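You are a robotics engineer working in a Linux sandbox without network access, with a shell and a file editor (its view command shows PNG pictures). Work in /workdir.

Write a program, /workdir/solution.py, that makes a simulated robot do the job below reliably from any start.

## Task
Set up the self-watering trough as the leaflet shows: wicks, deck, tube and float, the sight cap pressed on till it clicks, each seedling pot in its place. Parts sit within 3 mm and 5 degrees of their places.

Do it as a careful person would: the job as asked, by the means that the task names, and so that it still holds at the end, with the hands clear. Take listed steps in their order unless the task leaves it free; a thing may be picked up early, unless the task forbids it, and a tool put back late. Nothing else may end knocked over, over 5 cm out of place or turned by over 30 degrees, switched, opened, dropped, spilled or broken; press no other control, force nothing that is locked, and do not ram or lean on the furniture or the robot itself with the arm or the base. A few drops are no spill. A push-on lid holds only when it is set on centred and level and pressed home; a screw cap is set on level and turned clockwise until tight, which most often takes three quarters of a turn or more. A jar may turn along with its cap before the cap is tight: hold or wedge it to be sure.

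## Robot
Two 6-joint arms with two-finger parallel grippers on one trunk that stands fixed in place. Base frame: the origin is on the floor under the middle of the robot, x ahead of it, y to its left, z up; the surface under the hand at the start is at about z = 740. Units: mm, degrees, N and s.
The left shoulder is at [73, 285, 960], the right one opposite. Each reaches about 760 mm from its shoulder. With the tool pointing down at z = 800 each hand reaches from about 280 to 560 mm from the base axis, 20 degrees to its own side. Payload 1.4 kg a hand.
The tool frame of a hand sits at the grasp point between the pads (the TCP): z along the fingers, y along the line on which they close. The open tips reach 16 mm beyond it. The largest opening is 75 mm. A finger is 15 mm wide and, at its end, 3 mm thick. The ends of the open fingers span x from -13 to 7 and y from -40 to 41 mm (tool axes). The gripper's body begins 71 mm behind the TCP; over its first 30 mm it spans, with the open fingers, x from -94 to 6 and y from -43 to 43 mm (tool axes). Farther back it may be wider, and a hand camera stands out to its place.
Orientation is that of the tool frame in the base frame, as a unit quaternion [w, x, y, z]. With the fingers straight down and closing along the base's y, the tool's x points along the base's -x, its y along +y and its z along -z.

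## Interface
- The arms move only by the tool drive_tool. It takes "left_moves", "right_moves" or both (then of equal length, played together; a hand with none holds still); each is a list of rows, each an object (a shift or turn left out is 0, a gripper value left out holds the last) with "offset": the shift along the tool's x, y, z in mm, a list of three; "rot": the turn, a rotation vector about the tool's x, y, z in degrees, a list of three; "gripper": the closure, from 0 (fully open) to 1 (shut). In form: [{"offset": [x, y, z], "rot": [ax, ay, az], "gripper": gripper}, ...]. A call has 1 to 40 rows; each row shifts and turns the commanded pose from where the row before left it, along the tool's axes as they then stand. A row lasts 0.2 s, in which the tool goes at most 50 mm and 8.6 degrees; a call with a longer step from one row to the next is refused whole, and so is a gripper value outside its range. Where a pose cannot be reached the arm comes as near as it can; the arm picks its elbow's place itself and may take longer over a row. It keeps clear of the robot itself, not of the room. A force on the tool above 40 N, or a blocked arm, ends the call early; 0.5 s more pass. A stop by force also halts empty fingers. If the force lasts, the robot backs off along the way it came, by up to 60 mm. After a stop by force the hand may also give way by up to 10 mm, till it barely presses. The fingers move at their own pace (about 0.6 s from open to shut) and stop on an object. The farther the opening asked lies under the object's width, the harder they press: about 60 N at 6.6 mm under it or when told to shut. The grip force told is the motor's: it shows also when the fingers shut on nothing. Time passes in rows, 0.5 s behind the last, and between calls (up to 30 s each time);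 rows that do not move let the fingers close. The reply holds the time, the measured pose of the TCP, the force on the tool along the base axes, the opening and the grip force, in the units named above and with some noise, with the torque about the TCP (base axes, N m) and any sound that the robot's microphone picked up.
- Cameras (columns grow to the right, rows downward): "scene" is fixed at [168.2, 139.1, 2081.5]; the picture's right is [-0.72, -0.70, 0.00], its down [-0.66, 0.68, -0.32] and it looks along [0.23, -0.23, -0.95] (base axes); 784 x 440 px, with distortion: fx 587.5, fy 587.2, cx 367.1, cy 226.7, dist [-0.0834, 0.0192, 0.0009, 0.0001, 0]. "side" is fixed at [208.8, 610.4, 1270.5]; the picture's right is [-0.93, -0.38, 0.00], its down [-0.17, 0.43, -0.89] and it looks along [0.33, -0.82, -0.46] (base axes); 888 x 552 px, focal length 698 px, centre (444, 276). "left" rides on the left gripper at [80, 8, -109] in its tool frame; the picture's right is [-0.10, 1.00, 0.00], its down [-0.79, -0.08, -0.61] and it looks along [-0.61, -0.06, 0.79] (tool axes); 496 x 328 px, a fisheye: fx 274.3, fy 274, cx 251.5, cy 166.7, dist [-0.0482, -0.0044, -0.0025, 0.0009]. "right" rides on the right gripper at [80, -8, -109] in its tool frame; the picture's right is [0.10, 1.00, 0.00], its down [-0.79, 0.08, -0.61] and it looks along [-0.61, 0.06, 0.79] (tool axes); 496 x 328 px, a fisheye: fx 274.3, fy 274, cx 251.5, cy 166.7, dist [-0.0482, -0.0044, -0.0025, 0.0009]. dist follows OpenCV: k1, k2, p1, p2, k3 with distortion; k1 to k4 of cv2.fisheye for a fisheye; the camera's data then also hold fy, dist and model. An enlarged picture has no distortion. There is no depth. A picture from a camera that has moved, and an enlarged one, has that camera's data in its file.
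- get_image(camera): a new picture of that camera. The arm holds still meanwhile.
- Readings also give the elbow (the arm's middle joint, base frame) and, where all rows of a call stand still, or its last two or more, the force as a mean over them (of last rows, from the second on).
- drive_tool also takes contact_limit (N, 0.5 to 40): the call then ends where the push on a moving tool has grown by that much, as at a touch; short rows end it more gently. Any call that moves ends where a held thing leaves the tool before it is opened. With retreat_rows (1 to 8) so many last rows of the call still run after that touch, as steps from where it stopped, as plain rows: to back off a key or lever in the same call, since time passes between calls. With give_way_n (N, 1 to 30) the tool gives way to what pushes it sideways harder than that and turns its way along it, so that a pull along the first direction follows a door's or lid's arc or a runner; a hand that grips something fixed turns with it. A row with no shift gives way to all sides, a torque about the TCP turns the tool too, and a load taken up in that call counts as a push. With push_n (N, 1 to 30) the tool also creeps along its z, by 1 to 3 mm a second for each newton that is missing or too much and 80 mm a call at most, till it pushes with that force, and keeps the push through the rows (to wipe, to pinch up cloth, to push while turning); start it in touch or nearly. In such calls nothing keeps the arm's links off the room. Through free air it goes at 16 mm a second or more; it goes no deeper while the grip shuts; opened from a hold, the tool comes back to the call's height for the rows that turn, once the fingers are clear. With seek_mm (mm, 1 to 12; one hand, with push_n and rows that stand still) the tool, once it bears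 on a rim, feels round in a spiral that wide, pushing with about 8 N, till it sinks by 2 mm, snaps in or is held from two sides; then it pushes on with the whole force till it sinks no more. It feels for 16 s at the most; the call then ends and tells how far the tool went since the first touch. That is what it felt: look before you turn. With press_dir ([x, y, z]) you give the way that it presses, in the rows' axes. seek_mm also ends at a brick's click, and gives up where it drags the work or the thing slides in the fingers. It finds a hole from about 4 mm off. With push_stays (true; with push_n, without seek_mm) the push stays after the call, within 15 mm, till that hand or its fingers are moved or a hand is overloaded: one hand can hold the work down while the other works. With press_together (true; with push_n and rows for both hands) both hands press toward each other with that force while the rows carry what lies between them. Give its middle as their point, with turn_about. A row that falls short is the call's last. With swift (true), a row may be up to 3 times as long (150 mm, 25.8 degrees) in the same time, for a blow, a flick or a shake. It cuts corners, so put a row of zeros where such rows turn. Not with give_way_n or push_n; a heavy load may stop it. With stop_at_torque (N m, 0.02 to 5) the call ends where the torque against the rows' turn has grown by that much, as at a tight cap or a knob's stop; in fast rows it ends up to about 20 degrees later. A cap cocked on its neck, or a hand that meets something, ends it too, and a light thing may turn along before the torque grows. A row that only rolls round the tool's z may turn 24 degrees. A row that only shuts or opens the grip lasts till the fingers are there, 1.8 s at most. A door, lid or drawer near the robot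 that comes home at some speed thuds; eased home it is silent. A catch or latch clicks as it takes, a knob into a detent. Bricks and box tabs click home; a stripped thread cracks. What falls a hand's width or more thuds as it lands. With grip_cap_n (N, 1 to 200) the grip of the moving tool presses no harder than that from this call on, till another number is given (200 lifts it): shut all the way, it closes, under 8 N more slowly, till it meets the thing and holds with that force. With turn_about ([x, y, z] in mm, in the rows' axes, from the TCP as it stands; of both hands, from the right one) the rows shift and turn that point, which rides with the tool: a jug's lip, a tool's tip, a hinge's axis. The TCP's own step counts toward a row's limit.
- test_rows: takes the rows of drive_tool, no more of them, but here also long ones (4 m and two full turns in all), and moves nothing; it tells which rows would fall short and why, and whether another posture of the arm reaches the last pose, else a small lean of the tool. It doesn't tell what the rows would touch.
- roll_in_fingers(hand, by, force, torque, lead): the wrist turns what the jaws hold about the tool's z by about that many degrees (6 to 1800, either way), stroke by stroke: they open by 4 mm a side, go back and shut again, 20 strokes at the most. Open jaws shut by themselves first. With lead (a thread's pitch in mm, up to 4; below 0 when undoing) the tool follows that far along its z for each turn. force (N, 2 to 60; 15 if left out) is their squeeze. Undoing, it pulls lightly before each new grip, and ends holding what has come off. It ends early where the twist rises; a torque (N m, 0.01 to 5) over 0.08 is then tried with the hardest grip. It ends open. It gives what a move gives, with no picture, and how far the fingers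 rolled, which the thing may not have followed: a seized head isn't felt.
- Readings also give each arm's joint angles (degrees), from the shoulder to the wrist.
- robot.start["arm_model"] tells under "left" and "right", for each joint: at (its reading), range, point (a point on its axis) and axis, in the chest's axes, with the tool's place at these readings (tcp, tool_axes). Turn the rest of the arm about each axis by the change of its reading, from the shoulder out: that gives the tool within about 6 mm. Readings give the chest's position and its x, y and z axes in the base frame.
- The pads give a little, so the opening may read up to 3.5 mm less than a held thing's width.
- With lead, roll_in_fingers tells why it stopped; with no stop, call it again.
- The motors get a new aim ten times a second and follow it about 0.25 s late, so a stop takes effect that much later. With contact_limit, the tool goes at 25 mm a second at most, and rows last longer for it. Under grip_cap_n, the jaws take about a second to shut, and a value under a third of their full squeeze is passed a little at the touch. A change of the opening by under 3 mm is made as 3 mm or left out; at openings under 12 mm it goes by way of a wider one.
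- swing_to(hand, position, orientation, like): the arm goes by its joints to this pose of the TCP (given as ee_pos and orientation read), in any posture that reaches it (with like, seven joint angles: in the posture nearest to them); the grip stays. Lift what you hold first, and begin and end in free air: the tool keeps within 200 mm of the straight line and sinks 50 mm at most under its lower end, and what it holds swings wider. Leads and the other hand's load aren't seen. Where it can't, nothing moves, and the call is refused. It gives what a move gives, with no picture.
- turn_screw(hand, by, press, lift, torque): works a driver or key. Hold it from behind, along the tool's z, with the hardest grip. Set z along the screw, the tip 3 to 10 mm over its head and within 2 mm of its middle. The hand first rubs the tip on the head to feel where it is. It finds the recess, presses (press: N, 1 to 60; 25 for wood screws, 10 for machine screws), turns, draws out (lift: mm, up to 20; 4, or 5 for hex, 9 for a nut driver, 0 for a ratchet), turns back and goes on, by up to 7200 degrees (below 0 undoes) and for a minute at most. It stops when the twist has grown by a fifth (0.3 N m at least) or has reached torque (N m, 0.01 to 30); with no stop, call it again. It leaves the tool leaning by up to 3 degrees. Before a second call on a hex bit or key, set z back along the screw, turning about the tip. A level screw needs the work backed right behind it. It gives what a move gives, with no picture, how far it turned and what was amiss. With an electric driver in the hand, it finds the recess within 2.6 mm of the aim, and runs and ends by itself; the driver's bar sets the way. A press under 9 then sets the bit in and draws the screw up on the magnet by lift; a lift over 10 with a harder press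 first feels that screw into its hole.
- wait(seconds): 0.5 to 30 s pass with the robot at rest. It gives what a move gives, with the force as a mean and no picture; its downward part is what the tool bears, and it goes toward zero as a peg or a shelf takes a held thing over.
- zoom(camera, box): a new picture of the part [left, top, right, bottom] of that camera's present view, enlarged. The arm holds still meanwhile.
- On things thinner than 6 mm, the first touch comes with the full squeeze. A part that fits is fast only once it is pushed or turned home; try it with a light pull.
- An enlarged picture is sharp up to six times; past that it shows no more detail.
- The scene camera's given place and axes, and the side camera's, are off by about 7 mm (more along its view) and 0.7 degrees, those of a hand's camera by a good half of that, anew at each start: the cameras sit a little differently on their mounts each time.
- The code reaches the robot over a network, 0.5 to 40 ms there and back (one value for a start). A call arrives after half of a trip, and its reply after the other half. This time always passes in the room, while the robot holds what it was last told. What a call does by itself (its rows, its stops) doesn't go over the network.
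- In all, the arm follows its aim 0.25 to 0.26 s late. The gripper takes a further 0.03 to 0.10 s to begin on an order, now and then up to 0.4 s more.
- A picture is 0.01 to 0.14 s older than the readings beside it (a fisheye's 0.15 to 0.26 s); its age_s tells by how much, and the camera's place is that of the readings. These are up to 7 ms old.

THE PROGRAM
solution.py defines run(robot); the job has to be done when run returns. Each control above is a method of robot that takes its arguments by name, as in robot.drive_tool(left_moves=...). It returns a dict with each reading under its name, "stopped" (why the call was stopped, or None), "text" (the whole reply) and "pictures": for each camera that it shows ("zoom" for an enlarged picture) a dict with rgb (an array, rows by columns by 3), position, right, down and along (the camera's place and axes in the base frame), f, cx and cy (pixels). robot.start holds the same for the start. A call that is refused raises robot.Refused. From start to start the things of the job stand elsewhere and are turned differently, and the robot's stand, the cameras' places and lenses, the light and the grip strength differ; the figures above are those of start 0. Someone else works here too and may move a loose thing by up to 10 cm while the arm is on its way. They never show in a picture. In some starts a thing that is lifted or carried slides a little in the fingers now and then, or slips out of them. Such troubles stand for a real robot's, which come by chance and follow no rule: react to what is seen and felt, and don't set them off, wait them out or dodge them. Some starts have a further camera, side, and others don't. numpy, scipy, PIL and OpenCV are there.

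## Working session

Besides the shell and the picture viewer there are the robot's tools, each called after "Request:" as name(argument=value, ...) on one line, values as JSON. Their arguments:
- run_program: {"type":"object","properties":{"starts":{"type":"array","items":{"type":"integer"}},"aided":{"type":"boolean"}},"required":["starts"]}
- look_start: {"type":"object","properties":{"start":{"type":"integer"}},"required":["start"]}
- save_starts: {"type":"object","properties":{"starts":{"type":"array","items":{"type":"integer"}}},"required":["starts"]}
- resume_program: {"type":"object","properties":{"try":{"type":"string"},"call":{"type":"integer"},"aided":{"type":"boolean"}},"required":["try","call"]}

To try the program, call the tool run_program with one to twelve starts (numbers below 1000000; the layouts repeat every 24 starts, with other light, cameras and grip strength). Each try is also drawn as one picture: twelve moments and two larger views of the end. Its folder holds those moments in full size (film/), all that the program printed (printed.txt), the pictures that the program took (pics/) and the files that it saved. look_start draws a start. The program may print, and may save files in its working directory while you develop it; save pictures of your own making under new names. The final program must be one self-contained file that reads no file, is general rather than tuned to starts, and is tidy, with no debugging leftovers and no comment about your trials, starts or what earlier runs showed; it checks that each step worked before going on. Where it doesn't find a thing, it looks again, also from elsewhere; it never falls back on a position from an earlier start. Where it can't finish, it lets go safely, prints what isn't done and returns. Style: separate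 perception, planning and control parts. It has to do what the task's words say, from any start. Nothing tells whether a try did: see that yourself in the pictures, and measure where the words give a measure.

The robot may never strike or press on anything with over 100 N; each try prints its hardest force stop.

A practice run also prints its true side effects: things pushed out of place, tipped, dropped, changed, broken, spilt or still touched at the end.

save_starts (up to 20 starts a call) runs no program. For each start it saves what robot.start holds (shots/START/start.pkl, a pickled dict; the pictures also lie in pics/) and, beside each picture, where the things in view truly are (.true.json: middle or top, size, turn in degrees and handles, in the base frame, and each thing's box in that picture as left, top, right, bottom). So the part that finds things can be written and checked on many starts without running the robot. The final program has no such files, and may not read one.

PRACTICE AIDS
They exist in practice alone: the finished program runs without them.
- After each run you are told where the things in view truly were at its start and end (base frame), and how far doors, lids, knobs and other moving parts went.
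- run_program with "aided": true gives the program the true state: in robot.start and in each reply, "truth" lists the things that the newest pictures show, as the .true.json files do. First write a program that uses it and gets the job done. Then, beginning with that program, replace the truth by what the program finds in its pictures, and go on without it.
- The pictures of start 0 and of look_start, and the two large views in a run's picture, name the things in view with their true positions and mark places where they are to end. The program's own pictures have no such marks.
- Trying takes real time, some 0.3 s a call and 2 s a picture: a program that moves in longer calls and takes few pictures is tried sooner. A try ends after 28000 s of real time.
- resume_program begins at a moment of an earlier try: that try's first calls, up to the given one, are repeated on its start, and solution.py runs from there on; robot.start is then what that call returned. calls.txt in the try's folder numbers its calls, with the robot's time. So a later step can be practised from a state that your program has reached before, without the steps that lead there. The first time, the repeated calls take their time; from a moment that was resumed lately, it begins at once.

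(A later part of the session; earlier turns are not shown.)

View /workdir/v/a.png

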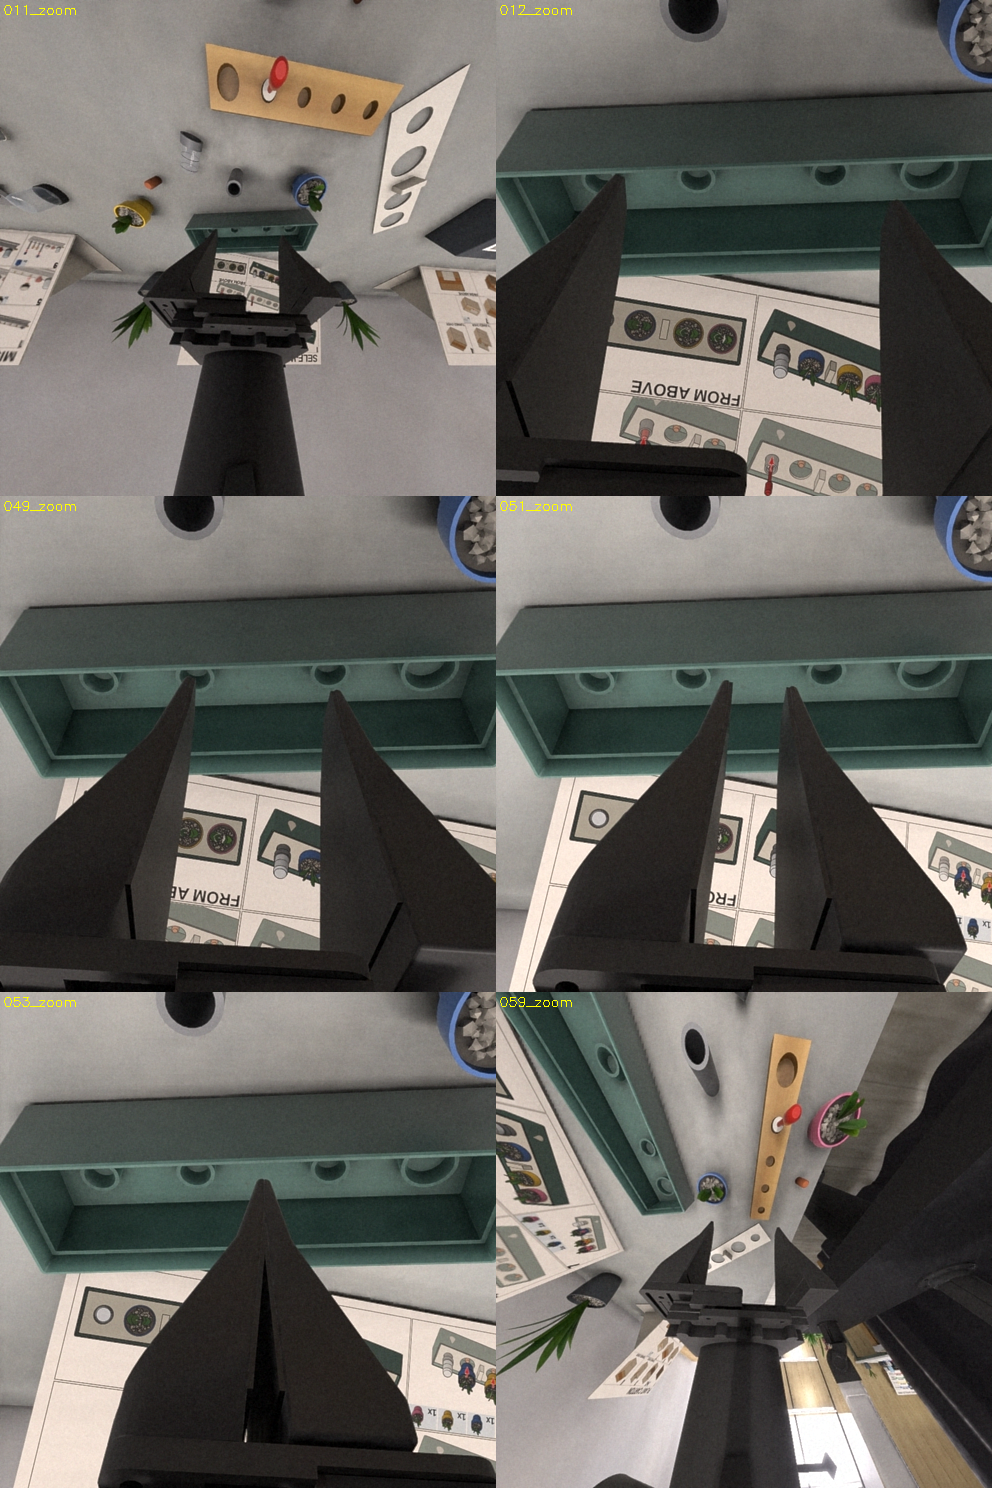

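View /workdir/v/b.png

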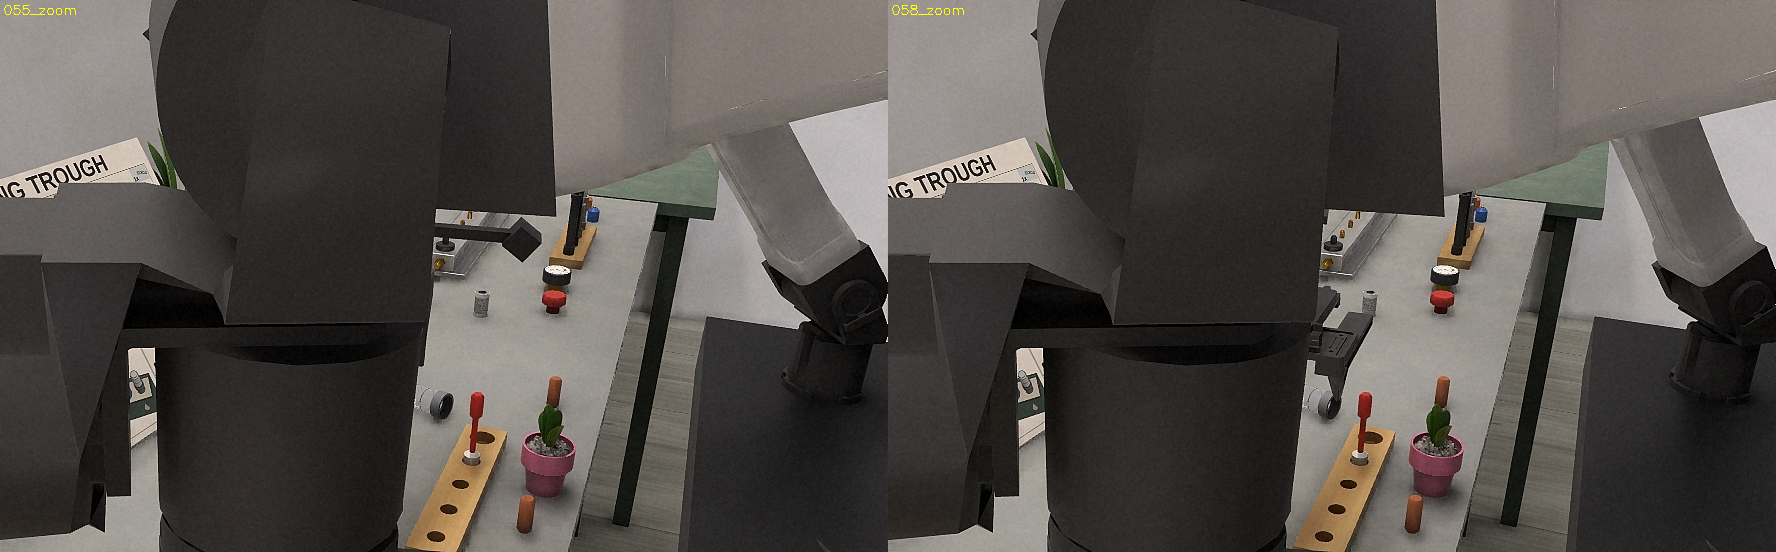

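```bash
cd /workdir; sed -i 's/        print(f"{tag:12s}/        P(f"{tag:12s}/' dev/exp_base.py; cat >> dev/exp_base.py <<'E'
_F=open('out.txt','w')
def P(*a): print(*a,file=_F,flush=True)
def pj(p,X):
    d=np.array(X,float)-p['position']; x,y,z=d@p['right'],d@p['down'],d@p['along']
    if p.get('model')=='fisheye':
        r=np.hypot(x,y); th=np.arctan2(r,z); k=p['dist']; t=th*(1+k[0]*th**2+k[1]*th**4); u,v=t*x/r,t*y/r
    else:
        u,v=x/z,y/z
        if 'dist' in p: s=1+p['dist'][0]*(u*u+v*v); u,v=u*s,v*s
    return p['cx']+p['f']*u,p['cy']+p['f']*v
def zoom_at(robot,cam,X,half,tag=''):
    p=robot.start['pictures'][cam]; u,v=pj(p,X)
    r=robot.zoom(camera=cam,box=[int(u-half),int(v-half),int(u+half),int(v+half)]); LOG.append(('zoom',cam,tag,r['pictures']['zoom'],r.get('truth')))
def hzoom(h,box,tag=''):
    r=h.robot.zoom(camera=h.side,box=box); LOG.append(('hzoom',h.side,tag,r['pictures']['zoom'],{k:v for k,v in r.items() if k!='pictures'},h.q,h.cp,h.cR)); return r
E
cat dev/exp_base.py > solution.py; cat >> solution.py <<'E'
def run(robot):
    L=H(robot,'left'); Rr=H(robot,'right')
    L.swing([200,100,1100],toolR(-50,0))
    for t in robot.start['truth']:
        if t['name'] in('sight cap','level tube','level float','blue seedling pot') or (t['name']=='clay wick' and t['centre'][0]<300):
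            zoom_at(robot,'side',t['centre'],45,t['name'])
    zoom_at(robot,'side',[433,70,754],75,'deck')
    Rr.go([380,-120,900],toolR(22,0),grip=0.5)
    zoom_at(robot,'side',[380,-120,980],130,'grip')
    Rr.go([380,-120,900],toolR(112,0),grip=0.5)
    zoom_at(robot,'side',[380,-120,980],130,'grip')
    L.swing([200,450,1000],toolR(40,0))
    zoom_at(robot,'scene',[565,-209,771],55,'trough')
    zoom_at(robot,'scene',[433,70,744],40,'deck')
    Rr.go([400,-200,900],toolR(0,0),grip=0)
    P(list(hzoom(Rr,[100,20,400,250]).keys()))
    rng=np.random.default_rng(0)
    for az,tilt,x,y,z in [(0,0,520,-200,880),(0,0,520,-260,860),(0,10,540,-160,860),(0,20,560,-200,850),(0,30,570,-200,870),(30,0,520,-200,880),(60,0,530,-150,880),
        (90,0,540,-150,880),(100,0,550,-150,850),(100,-20,540,-180,880),(100,-30,550,-250,890),(100,-30,540,-180,880),(100,-30,520,-110,880),(100,10,540,-120,880),(60,10,530,-150,880),(0,0,520,-200,880),
        (-40,0,530,-240,880),(-80,0,560,-270,880),(-80,-25,540,-230,880),(-80,15,560,-280,870),(-40,20,550,-240,880),(0,0,520,-200,880),(0,0,460,-200,900),(0,0,520,-200,880)]:
        Rr.go([x,y,z],toolR(az,tilt),hold=1)
        hzoom(Rr,[70,0,430,260],'cal')
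    save()
E
```

```text
(no output)
```

Request:
run_program(starts=[0], aided=true)

```text
start 0: the program crashed; ended at 0 s after 1 calls; force stops 0; side effects: none; picture: runs/006_start0/film.png
truly, at the start (base frame, mm): watering trough middle [565.0, -209.0, 771.0], turned 99.0 degrees; clay wick middle [480.0, -399.0, 758.0], turned 22.0 degrees; clay wick middle [291.0, -140.0, 758.0], turned -75.0 degrees; clay wick middle [305.0, -390.0, 758.0], turned 104.0 degrees; pot deck middle [433.0, 70.0, 754.0], turned -140.0 degrees; level tube middle [456.0, -248.0, 775.0], turned -76.0 degrees; level float middle [358.0, -213.0, 789.0], turned -90.0 degrees; pink seedling pot middle [286.0, -218.0, 787.0], turned -53.0 degrees; yellow seedling pot middle [540.0, -454.0, 787.0], turned -31.0 degrees; blue seedling pot middle [455.0, -121.0, 787.0], turned -169.0 degrees; sight cap middle [434.0, -324.0, 755.0], turned -20.0 degrees; parts block middle [358.0, -170.0, 748.0], turned -90.0 degrees; filter screen middle [438.0, -615.0, 757.0], turned -90.0 degrees; valve wheel middle [348.0, -665.0, 753.0], turned -90.0 degrees; filter bowl middle [533.0, -630.0, 767.0], turned -90.0 degrees; address label middle [463.0, 340.0, 815.0], turned -90.0 degrees
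truly, at the end (base frame, mm): watering trough middle [565.0, -209.0, 771.0], turned 99.0 degrees; clay wick middle [480.0, -399.0, 758.0], turned 22.0 degrees; clay wick middle [291.0, -140.0, 758.0], turned -75.0 degrees; clay wick middle [305.0, -390.0, 758.0], turned 104.0 degrees; pot deck middle [433.0, 70.0, 754.0], turned -140.0 degrees; level tube middle [456.0, -248.0, 775.0], turned -76.0 degrees; level float middle [358.0, -213.0, 789.0], turned -90.0 degrees; pink seedling pot middle [286.0, -218.0, 787.0], turned -53.0 degrees; yellow seedling pot middle [540.0, -454.0, 787.0], turned -31.0 degrees; blue seedling pot middle [455.0, -121.0, 787.0], turned -169.0 degrees; sight cap middle [434.0, -324.0, 755.0], turned -20.0 degrees; parts block middle [358.0, -170.0, 748.0], turned -90.0 degrees; filter screen middle [438.0, -615.0, 757.0], turned -90.0 degrees; valve wheel middle [348.0, -665.0, 753.0], turned -90.0 degrees; filter bowl middle [533.0, -630.0, 767.0], turned -90.0 degrees; address label middle [463.0, 340.0, 815.0], turned -90.0 degrees
Traceback (most recent call last):
  File "solution.py", line 53, in run
    L.swing([200,100,1100],toolR(-50,0))
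    ~~~~~~~^^^^^^^^^^^^^^^^^^^^^^^^^^^^^
  File "solution.py", line 34, in swing
    r=s.robot.swing_to(hand=s.side,position=list(map(float,p)),orientation=R2q(R)); s.take(r,'swing'); s.show('swing')
Refused: it found no way there; nothing moved
```

```bash
cd /workdir; sed -i 's/L.swing(\[200,100,1100\],toolR(-50,0))/L.go([380,130,1130],toolR(-20,20))/' solution.py
```

```text
(no output)
```

Request:
run_program(starts=[0], aided=true)

```text
start 0: the program ran to its end; ended at 52 s after 64 calls; force stops 0; side effects: none; picture: runs/007_start0/film.png
truly, at the start (base frame, mm): watering trough middle [565.0, -209.0, 771.0], turned 99.0 degrees; clay wick middle [480.0, -399.0, 758.0], turned 22.0 degrees; clay wick middle [291.0, -140.0, 758.0], turned -75.0 degrees; clay wick middle [305.0, -390.0, 758.0], turned 104.0 degrees; pot deck middle [433.0, 70.0, 754.0], turned -140.0 degrees; level tube middle [456.0, -248.0, 775.0], turned -76.0 degrees; level float middle [358.0, -213.0, 789.0], turned -90.0 degrees; pink seedling pot middle [286.0, -218.0, 787.0], turned -53.0 degrees; yellow seedling pot middle [540.0, -454.0, 787.0], turned -31.0 degrees; blue seedling pot middle [455.0, -121.0, 787.0], turned -169.0 degrees; sight cap middle [434.0, -324.0, 755.0], turned -20.0 degrees; parts block middle [358.0, -170.0, 748.0], turned -90.0 degrees; filter screen middle [438.0, -615.0, 757.0], turned -90.0 degrees; valve wheel middle [348.0, -665.0, 753.0], turned -90.0 degrees; filter bowl middle [533.0, -630.0, 767.0], turned -90.0 degrees; address label middle [463.0, 340.0, 815.0], turned -90.0 degrees
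truly, at the end (base frame, mm): watering trough middle [565.0, -209.0, 771.0], turned 99.0 degrees; clay wick middle [480.0, -399.0, 758.0], turned 22.0 degrees; clay wick middle [291.0, -140.0, 758.0], turned -75.0 degrees; clay wick middle [305.0, -390.0, 758.0], turned 104.0 degrees; pot deck middle [433.0, 70.0, 754.0], turned -140.0 degrees; level tube middle [456.0, -248.0, 775.0], turned -76.0 degrees; level float middle [358.0, -213.0, 789.0], turned -90.0 degrees; pink seedling pot middle [286.0, -218.0, 787.0], turned -53.0 degrees; yellow seedling pot middle [540.0, -454.0, 787.0], turned -31.0 degrees; blue seedling pot middle [455.0, -121.0, 787.0], turned -169.0 degrees; sight cap middle [434.0, -324.0, 755.0], turned -20.0 degrees; parts block middle [358.0, -170.0, 748.0], turned -90.0 degrees; plant carton right bottom flap middle [336.0, 535.0, 744.0], turned to -0.0 degrees (shut 90.0, open 0.0); plant carton back bottom flap middle [332.0, 570.0, 751.0], turned to 0.0 degrees (shut 90.0, open 0.0); filter screen middle [438.0, -615.0, 757.0], turned -90.0 degrees; filter bowl middle [533.0, -630.0, 767.0], turned -90.0 degrees
truly, parts that move: plant carton right bottom flap turns from 90 (shut) to 0 (open) degrees: -0 at the start, -0 to -0 on the way, -0 at the end; plant carton back bottom flap turns from 90 (shut) to 0 (open) degrees: 0 at the start, 0 to 0 on the way, 0 at the end; plant carton right wall turns from 90 (shut) to 0 (open) degrees: 2 at the start, 2 to 2 on the way, 2 at the end
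```

```bash
cd /workdir; P=runs/007_start0/pics; Z=($(ls $P/*zoom.png)); echo ${#Z[@]}; python3 - <<'E'
import pickle,cv2,numpy as np
L=pickle.load(open('runs/007_start0/log.pkl','rb'))
zs=[l for l in L if l[0]=='zoom']
for l in zs: print(l[1],l[2],l[3]['f'],l[3]['rgb'].shape)
def crop(l): 
    im=l[3]['rgb'][:,:,::-1]; w=im.shape[1]; return im[:,w//2-170:w//2+170]
cv2.imwrite('v/a.png',np.hstack([crop(l) for l in zs[:5]]))
cv2.imwrite('v/b.png',np.hstack([np.clip(l[3]['rgb'][:,120:-120,::-1]*1.8,0,255).astype(np.uint8) for l in zs[6:8]]))
print([t['name'] for t in [l for l in L if l[0]=='hzoom'][3][4]['truth']])
E
```

```text
35
side clay wick 4284.4 (552, 888, 3)
side level tube 4284.4 (552, 888, 3)
side level float 4284.4 (552, 888, 3)
side blue seedling pot 4284.4 (552, 888, 3)
side sight cap 4284.4 (552, 888, 3)
side deck 2570.6 (552, 888, 3)
side grip 1483.1 (552, 888, 3)
side grip 1483.1 (552, 888, 3)
scene trough 2361.4 (443, 784, 3)
scene deck 3225.4 (443, 784, 3)
['watering trough', 'clay wick', 'clay wick', 'clay wick', 'pot deck', 'level tube', 'level float', 'pink seedling pot', 'yellow seedling pot', 'blue seedling pot', 'sight cap', 'parts block', 'trough leaflet', 'plant carton right bottom flap', 'plant carton back bottom flap', 'address label']
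```

View /workdir/v/a.png

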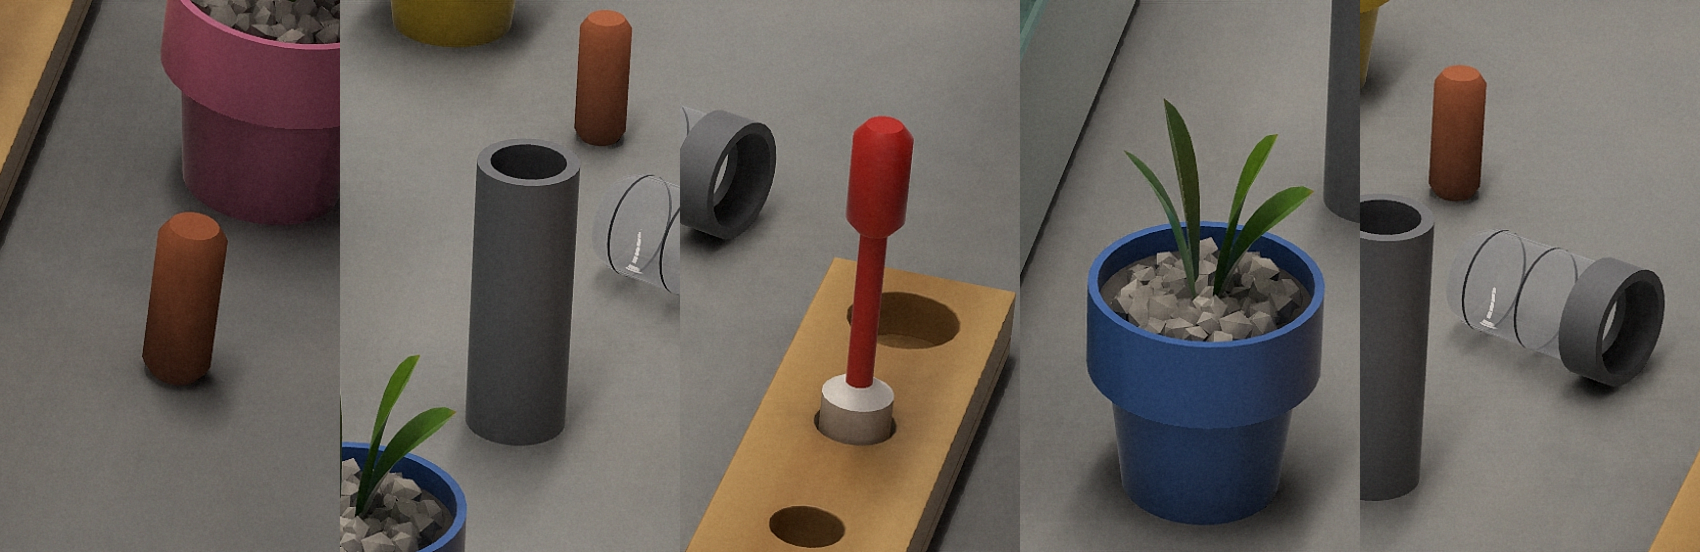

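View /workdir/v/b.png

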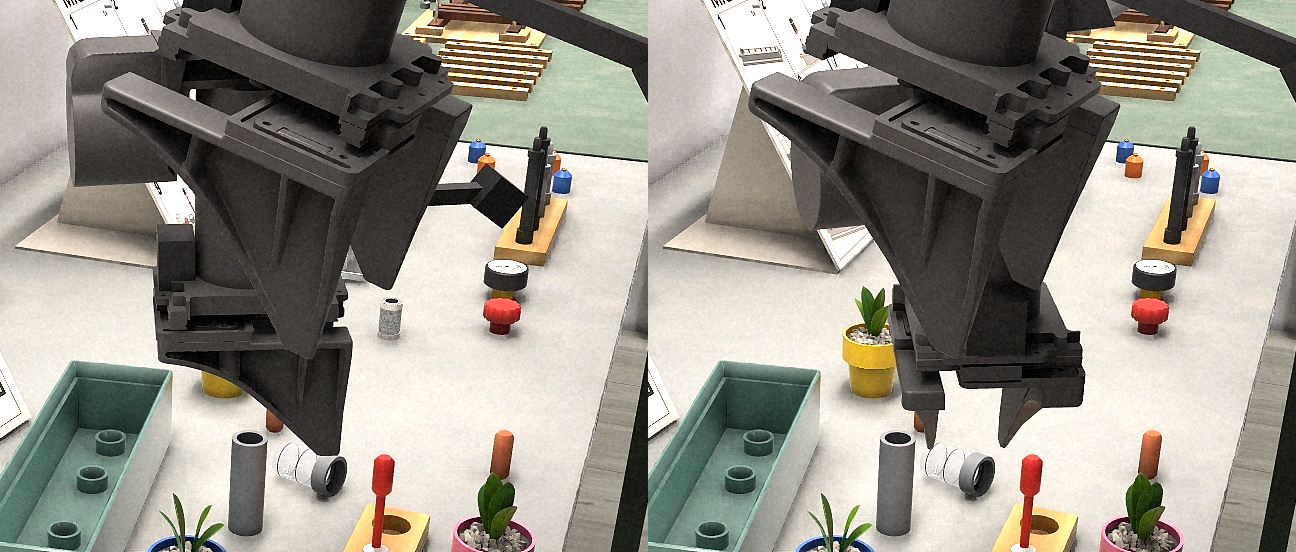

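```bash
cd /workdir; cat >> dev/common.py <<'E'
def ortho(p,O,U,V,ur,vr,s,gain=1.0,grid=10):
    us=np.arange(ur[0],ur[1],1/s); vs=np.arange(vr[1],vr[0],-1/s)
    uu,vv=np.meshgrid(us,vs); X=np.array(O,float)+uu.reshape(-1,1)*np.array(U)+vv.reshape(-1,1)*np.array(V)
    px=proj(p,X).astype(np.float32)-0.5
    im=cv2.remap(p['rgb'][:,:,::-1],px[:,0].reshape(uu.shape),px[:,1].reshape(uu.shape),cv2.INTER_LINEAR)
    im=np.clip(im*gain,0,255).astype(np.uint8); ov=im.copy()
    if grid:
        for u in range(int(np.ceil(ur[0]/grid))*grid,ur[1],grid):
            x=int(round((u-ur[0])*s)); cv2.line(ov,(x,0),(x,im.shape[0]),(0,255,255) if u else (0,0,255))
        for v in range(int(np.ceil(vr[0]/grid))*grid,vr[1],grid):
            y=int(round((vr[1]-v)*s)); cv2.line(ov,(0,y),(im.shape[1],y),(0,255,255) if v else (0,0,255))
        im=cv2.addWeighted(im,0.75,ov,0.25,0)
    return im
E
cat > dev/t2.py <<'E'
import sys; sys.path.insert(0,'dev')
from common import *; from kin import *
from scipy.spatial.transform import Rotation as Rot
L=pickle.load(open('runs/007_start0/log.pkl','rb'))
zs=[l for l in L if l[0]=='zoom']
a=toolR(22,0); b=toolR(112,0)
i1=ortho(zs[6][3],np.array([380,-120,900])+a[:,1]*22,a[:,0],-a[:,2],(-130,120),(-30,200),3,2)
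i2=ortho(zs[7][3],np.array([380,-120,900])+b[:,0]*-7,b[:,1],-b[:,2],(-90,90),(-30,200),3,2)
cv2.imwrite('v/a.png',np.hstack([i1,i2]))
u=np.array([np.cos(np.radians(99)),np.sin(np.radians(99)),0]); v=np.array([-u[1],u[0],0])
t=[ortho(zs[8][3],[565,-209,z],u,v,(-160,160),(-55,55),4,1.3) for z in (802,752)]
u=np.array([np.cos(np.radians(-140)),np.sin(np.radians(-140)),0]); v=np.array([-u[1],u[0],0])
t.append(ortho(zs[9][3],[433,70,744],u,v,(-160,160),(-55,55),4,1))
cv2.imwrite('v/b.png',np.vstack(t))
E
python3 dev/t2.py
```

```text
(no output)
```

View /workdir/v/a.png

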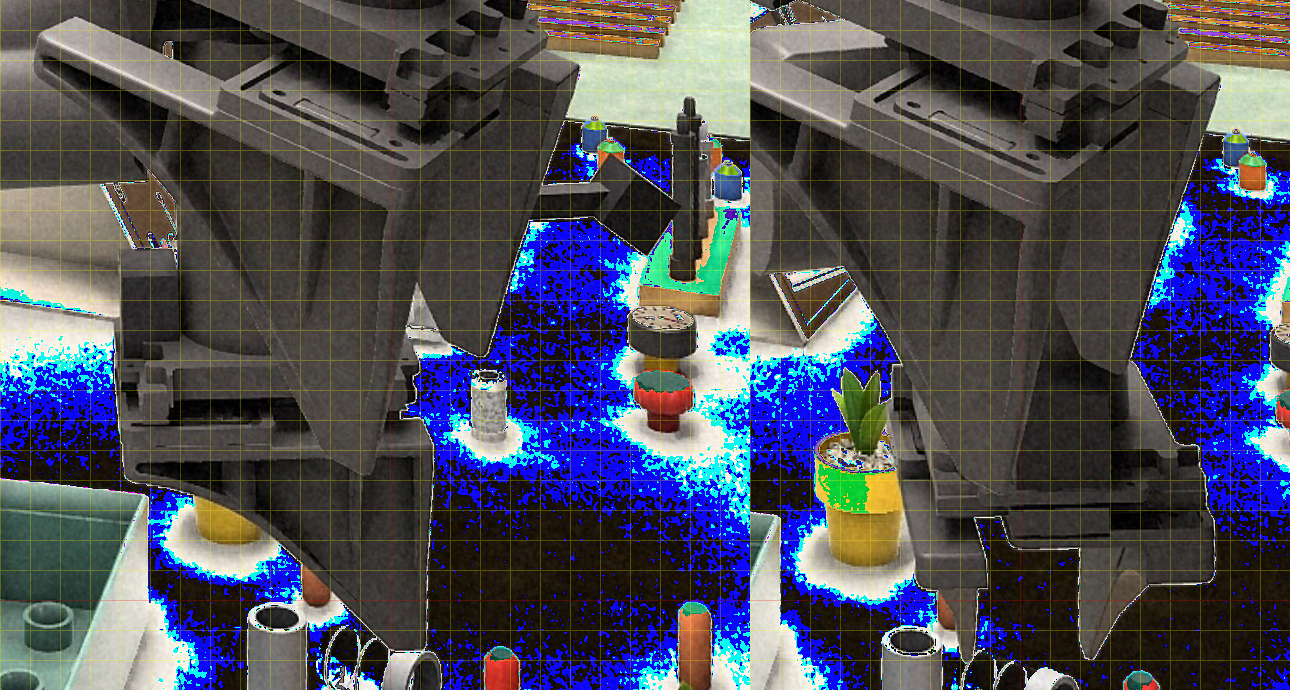

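View /workdir/v/b.png

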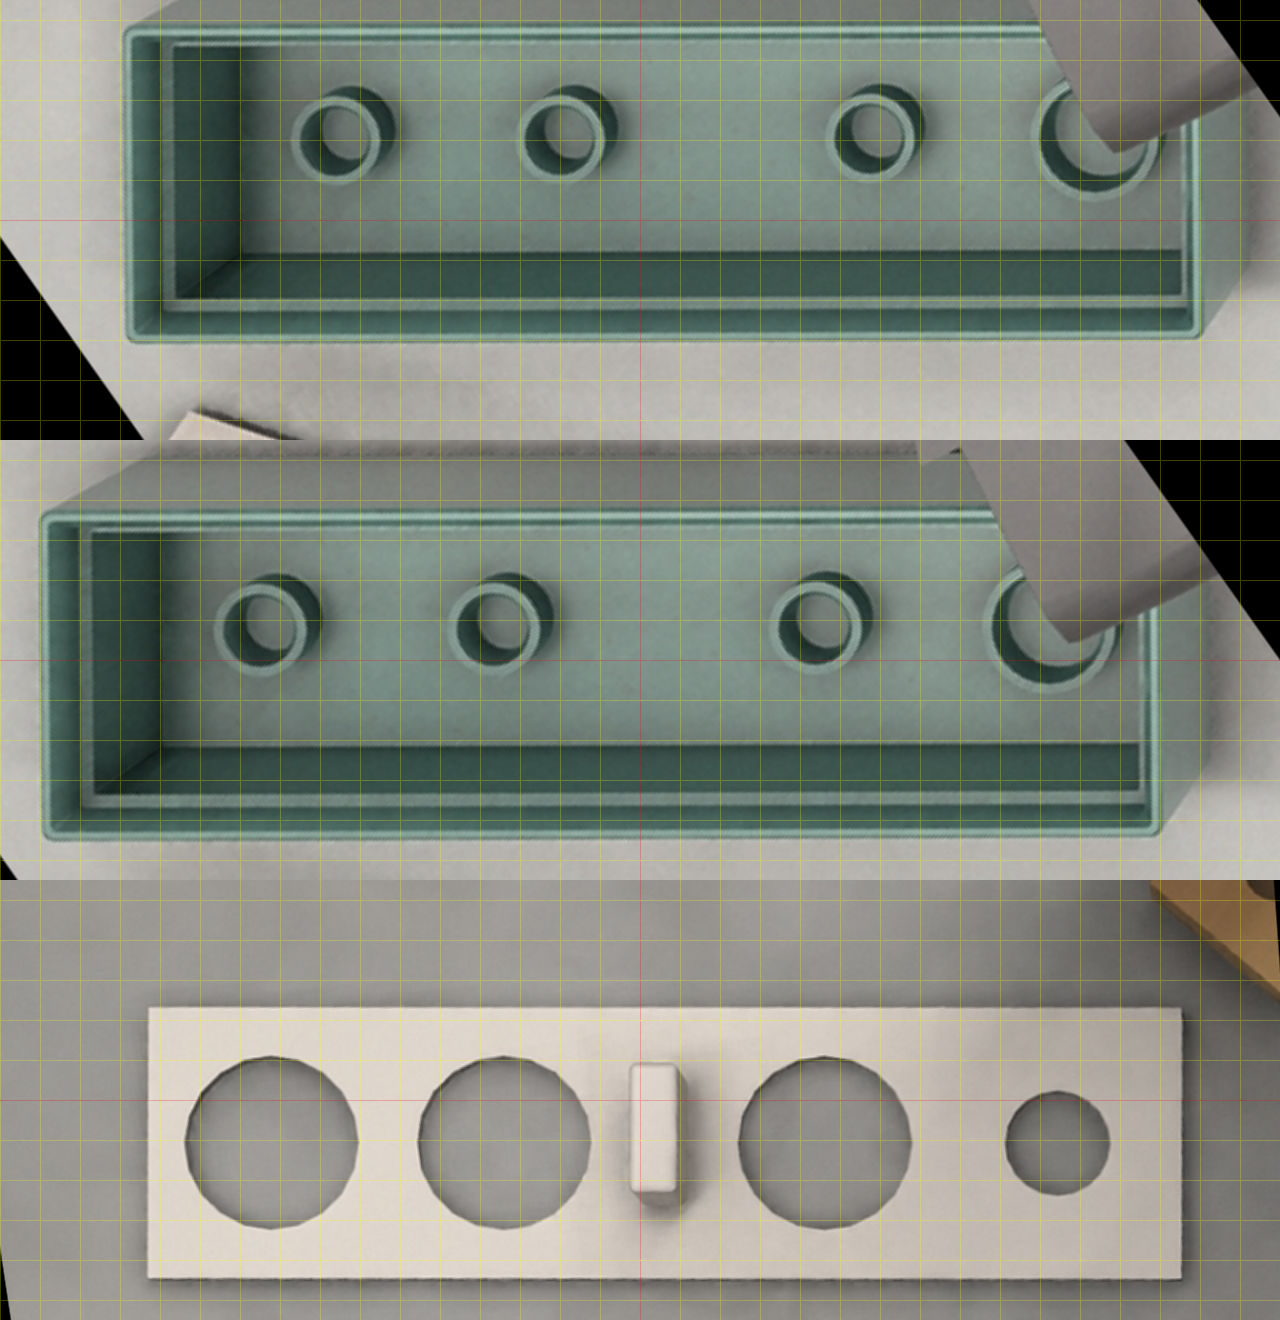

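```bash
cd /workdir; sed -i 's/np.clip(im\*gain,0,255)/np.clip(im*float(gain),0,255)/' dev/common.py; python3 - <<'E'
import pickle,cv2,numpy as np
L=pickle.load(open('runs/007_start0/log.pkl','rb'))
hs=[l for l in L if l[0]=='hzoom']
print([(l[3]['f'],l[3]['cx'],l[3]['cy']) for l in hs[:2]])
ims=[hs[i][3]['rgb'][:,:,::-1] for i in (1,4,6,8,11,19)]
cv2.imwrite('v/a.png',np.vstack([np.hstack(ims[:3]),np.hstack(ims[3:])]))
print([t for t in hs[3][4]['truth'] if 'leaflet' in t['name']])
E
```

```text
[(343.4, 251.2, 307.5), (247.5, 251.2, 308.8)]
[{'name': 'trough leaflet', 'centre': [790.0, -146.0, 873.0], 'size': [420.0, 193.0, 265.0], 'yaw': -99.0, 'tilt': 0, 'foot_top_z': [740.0, 1005.0]}]
```

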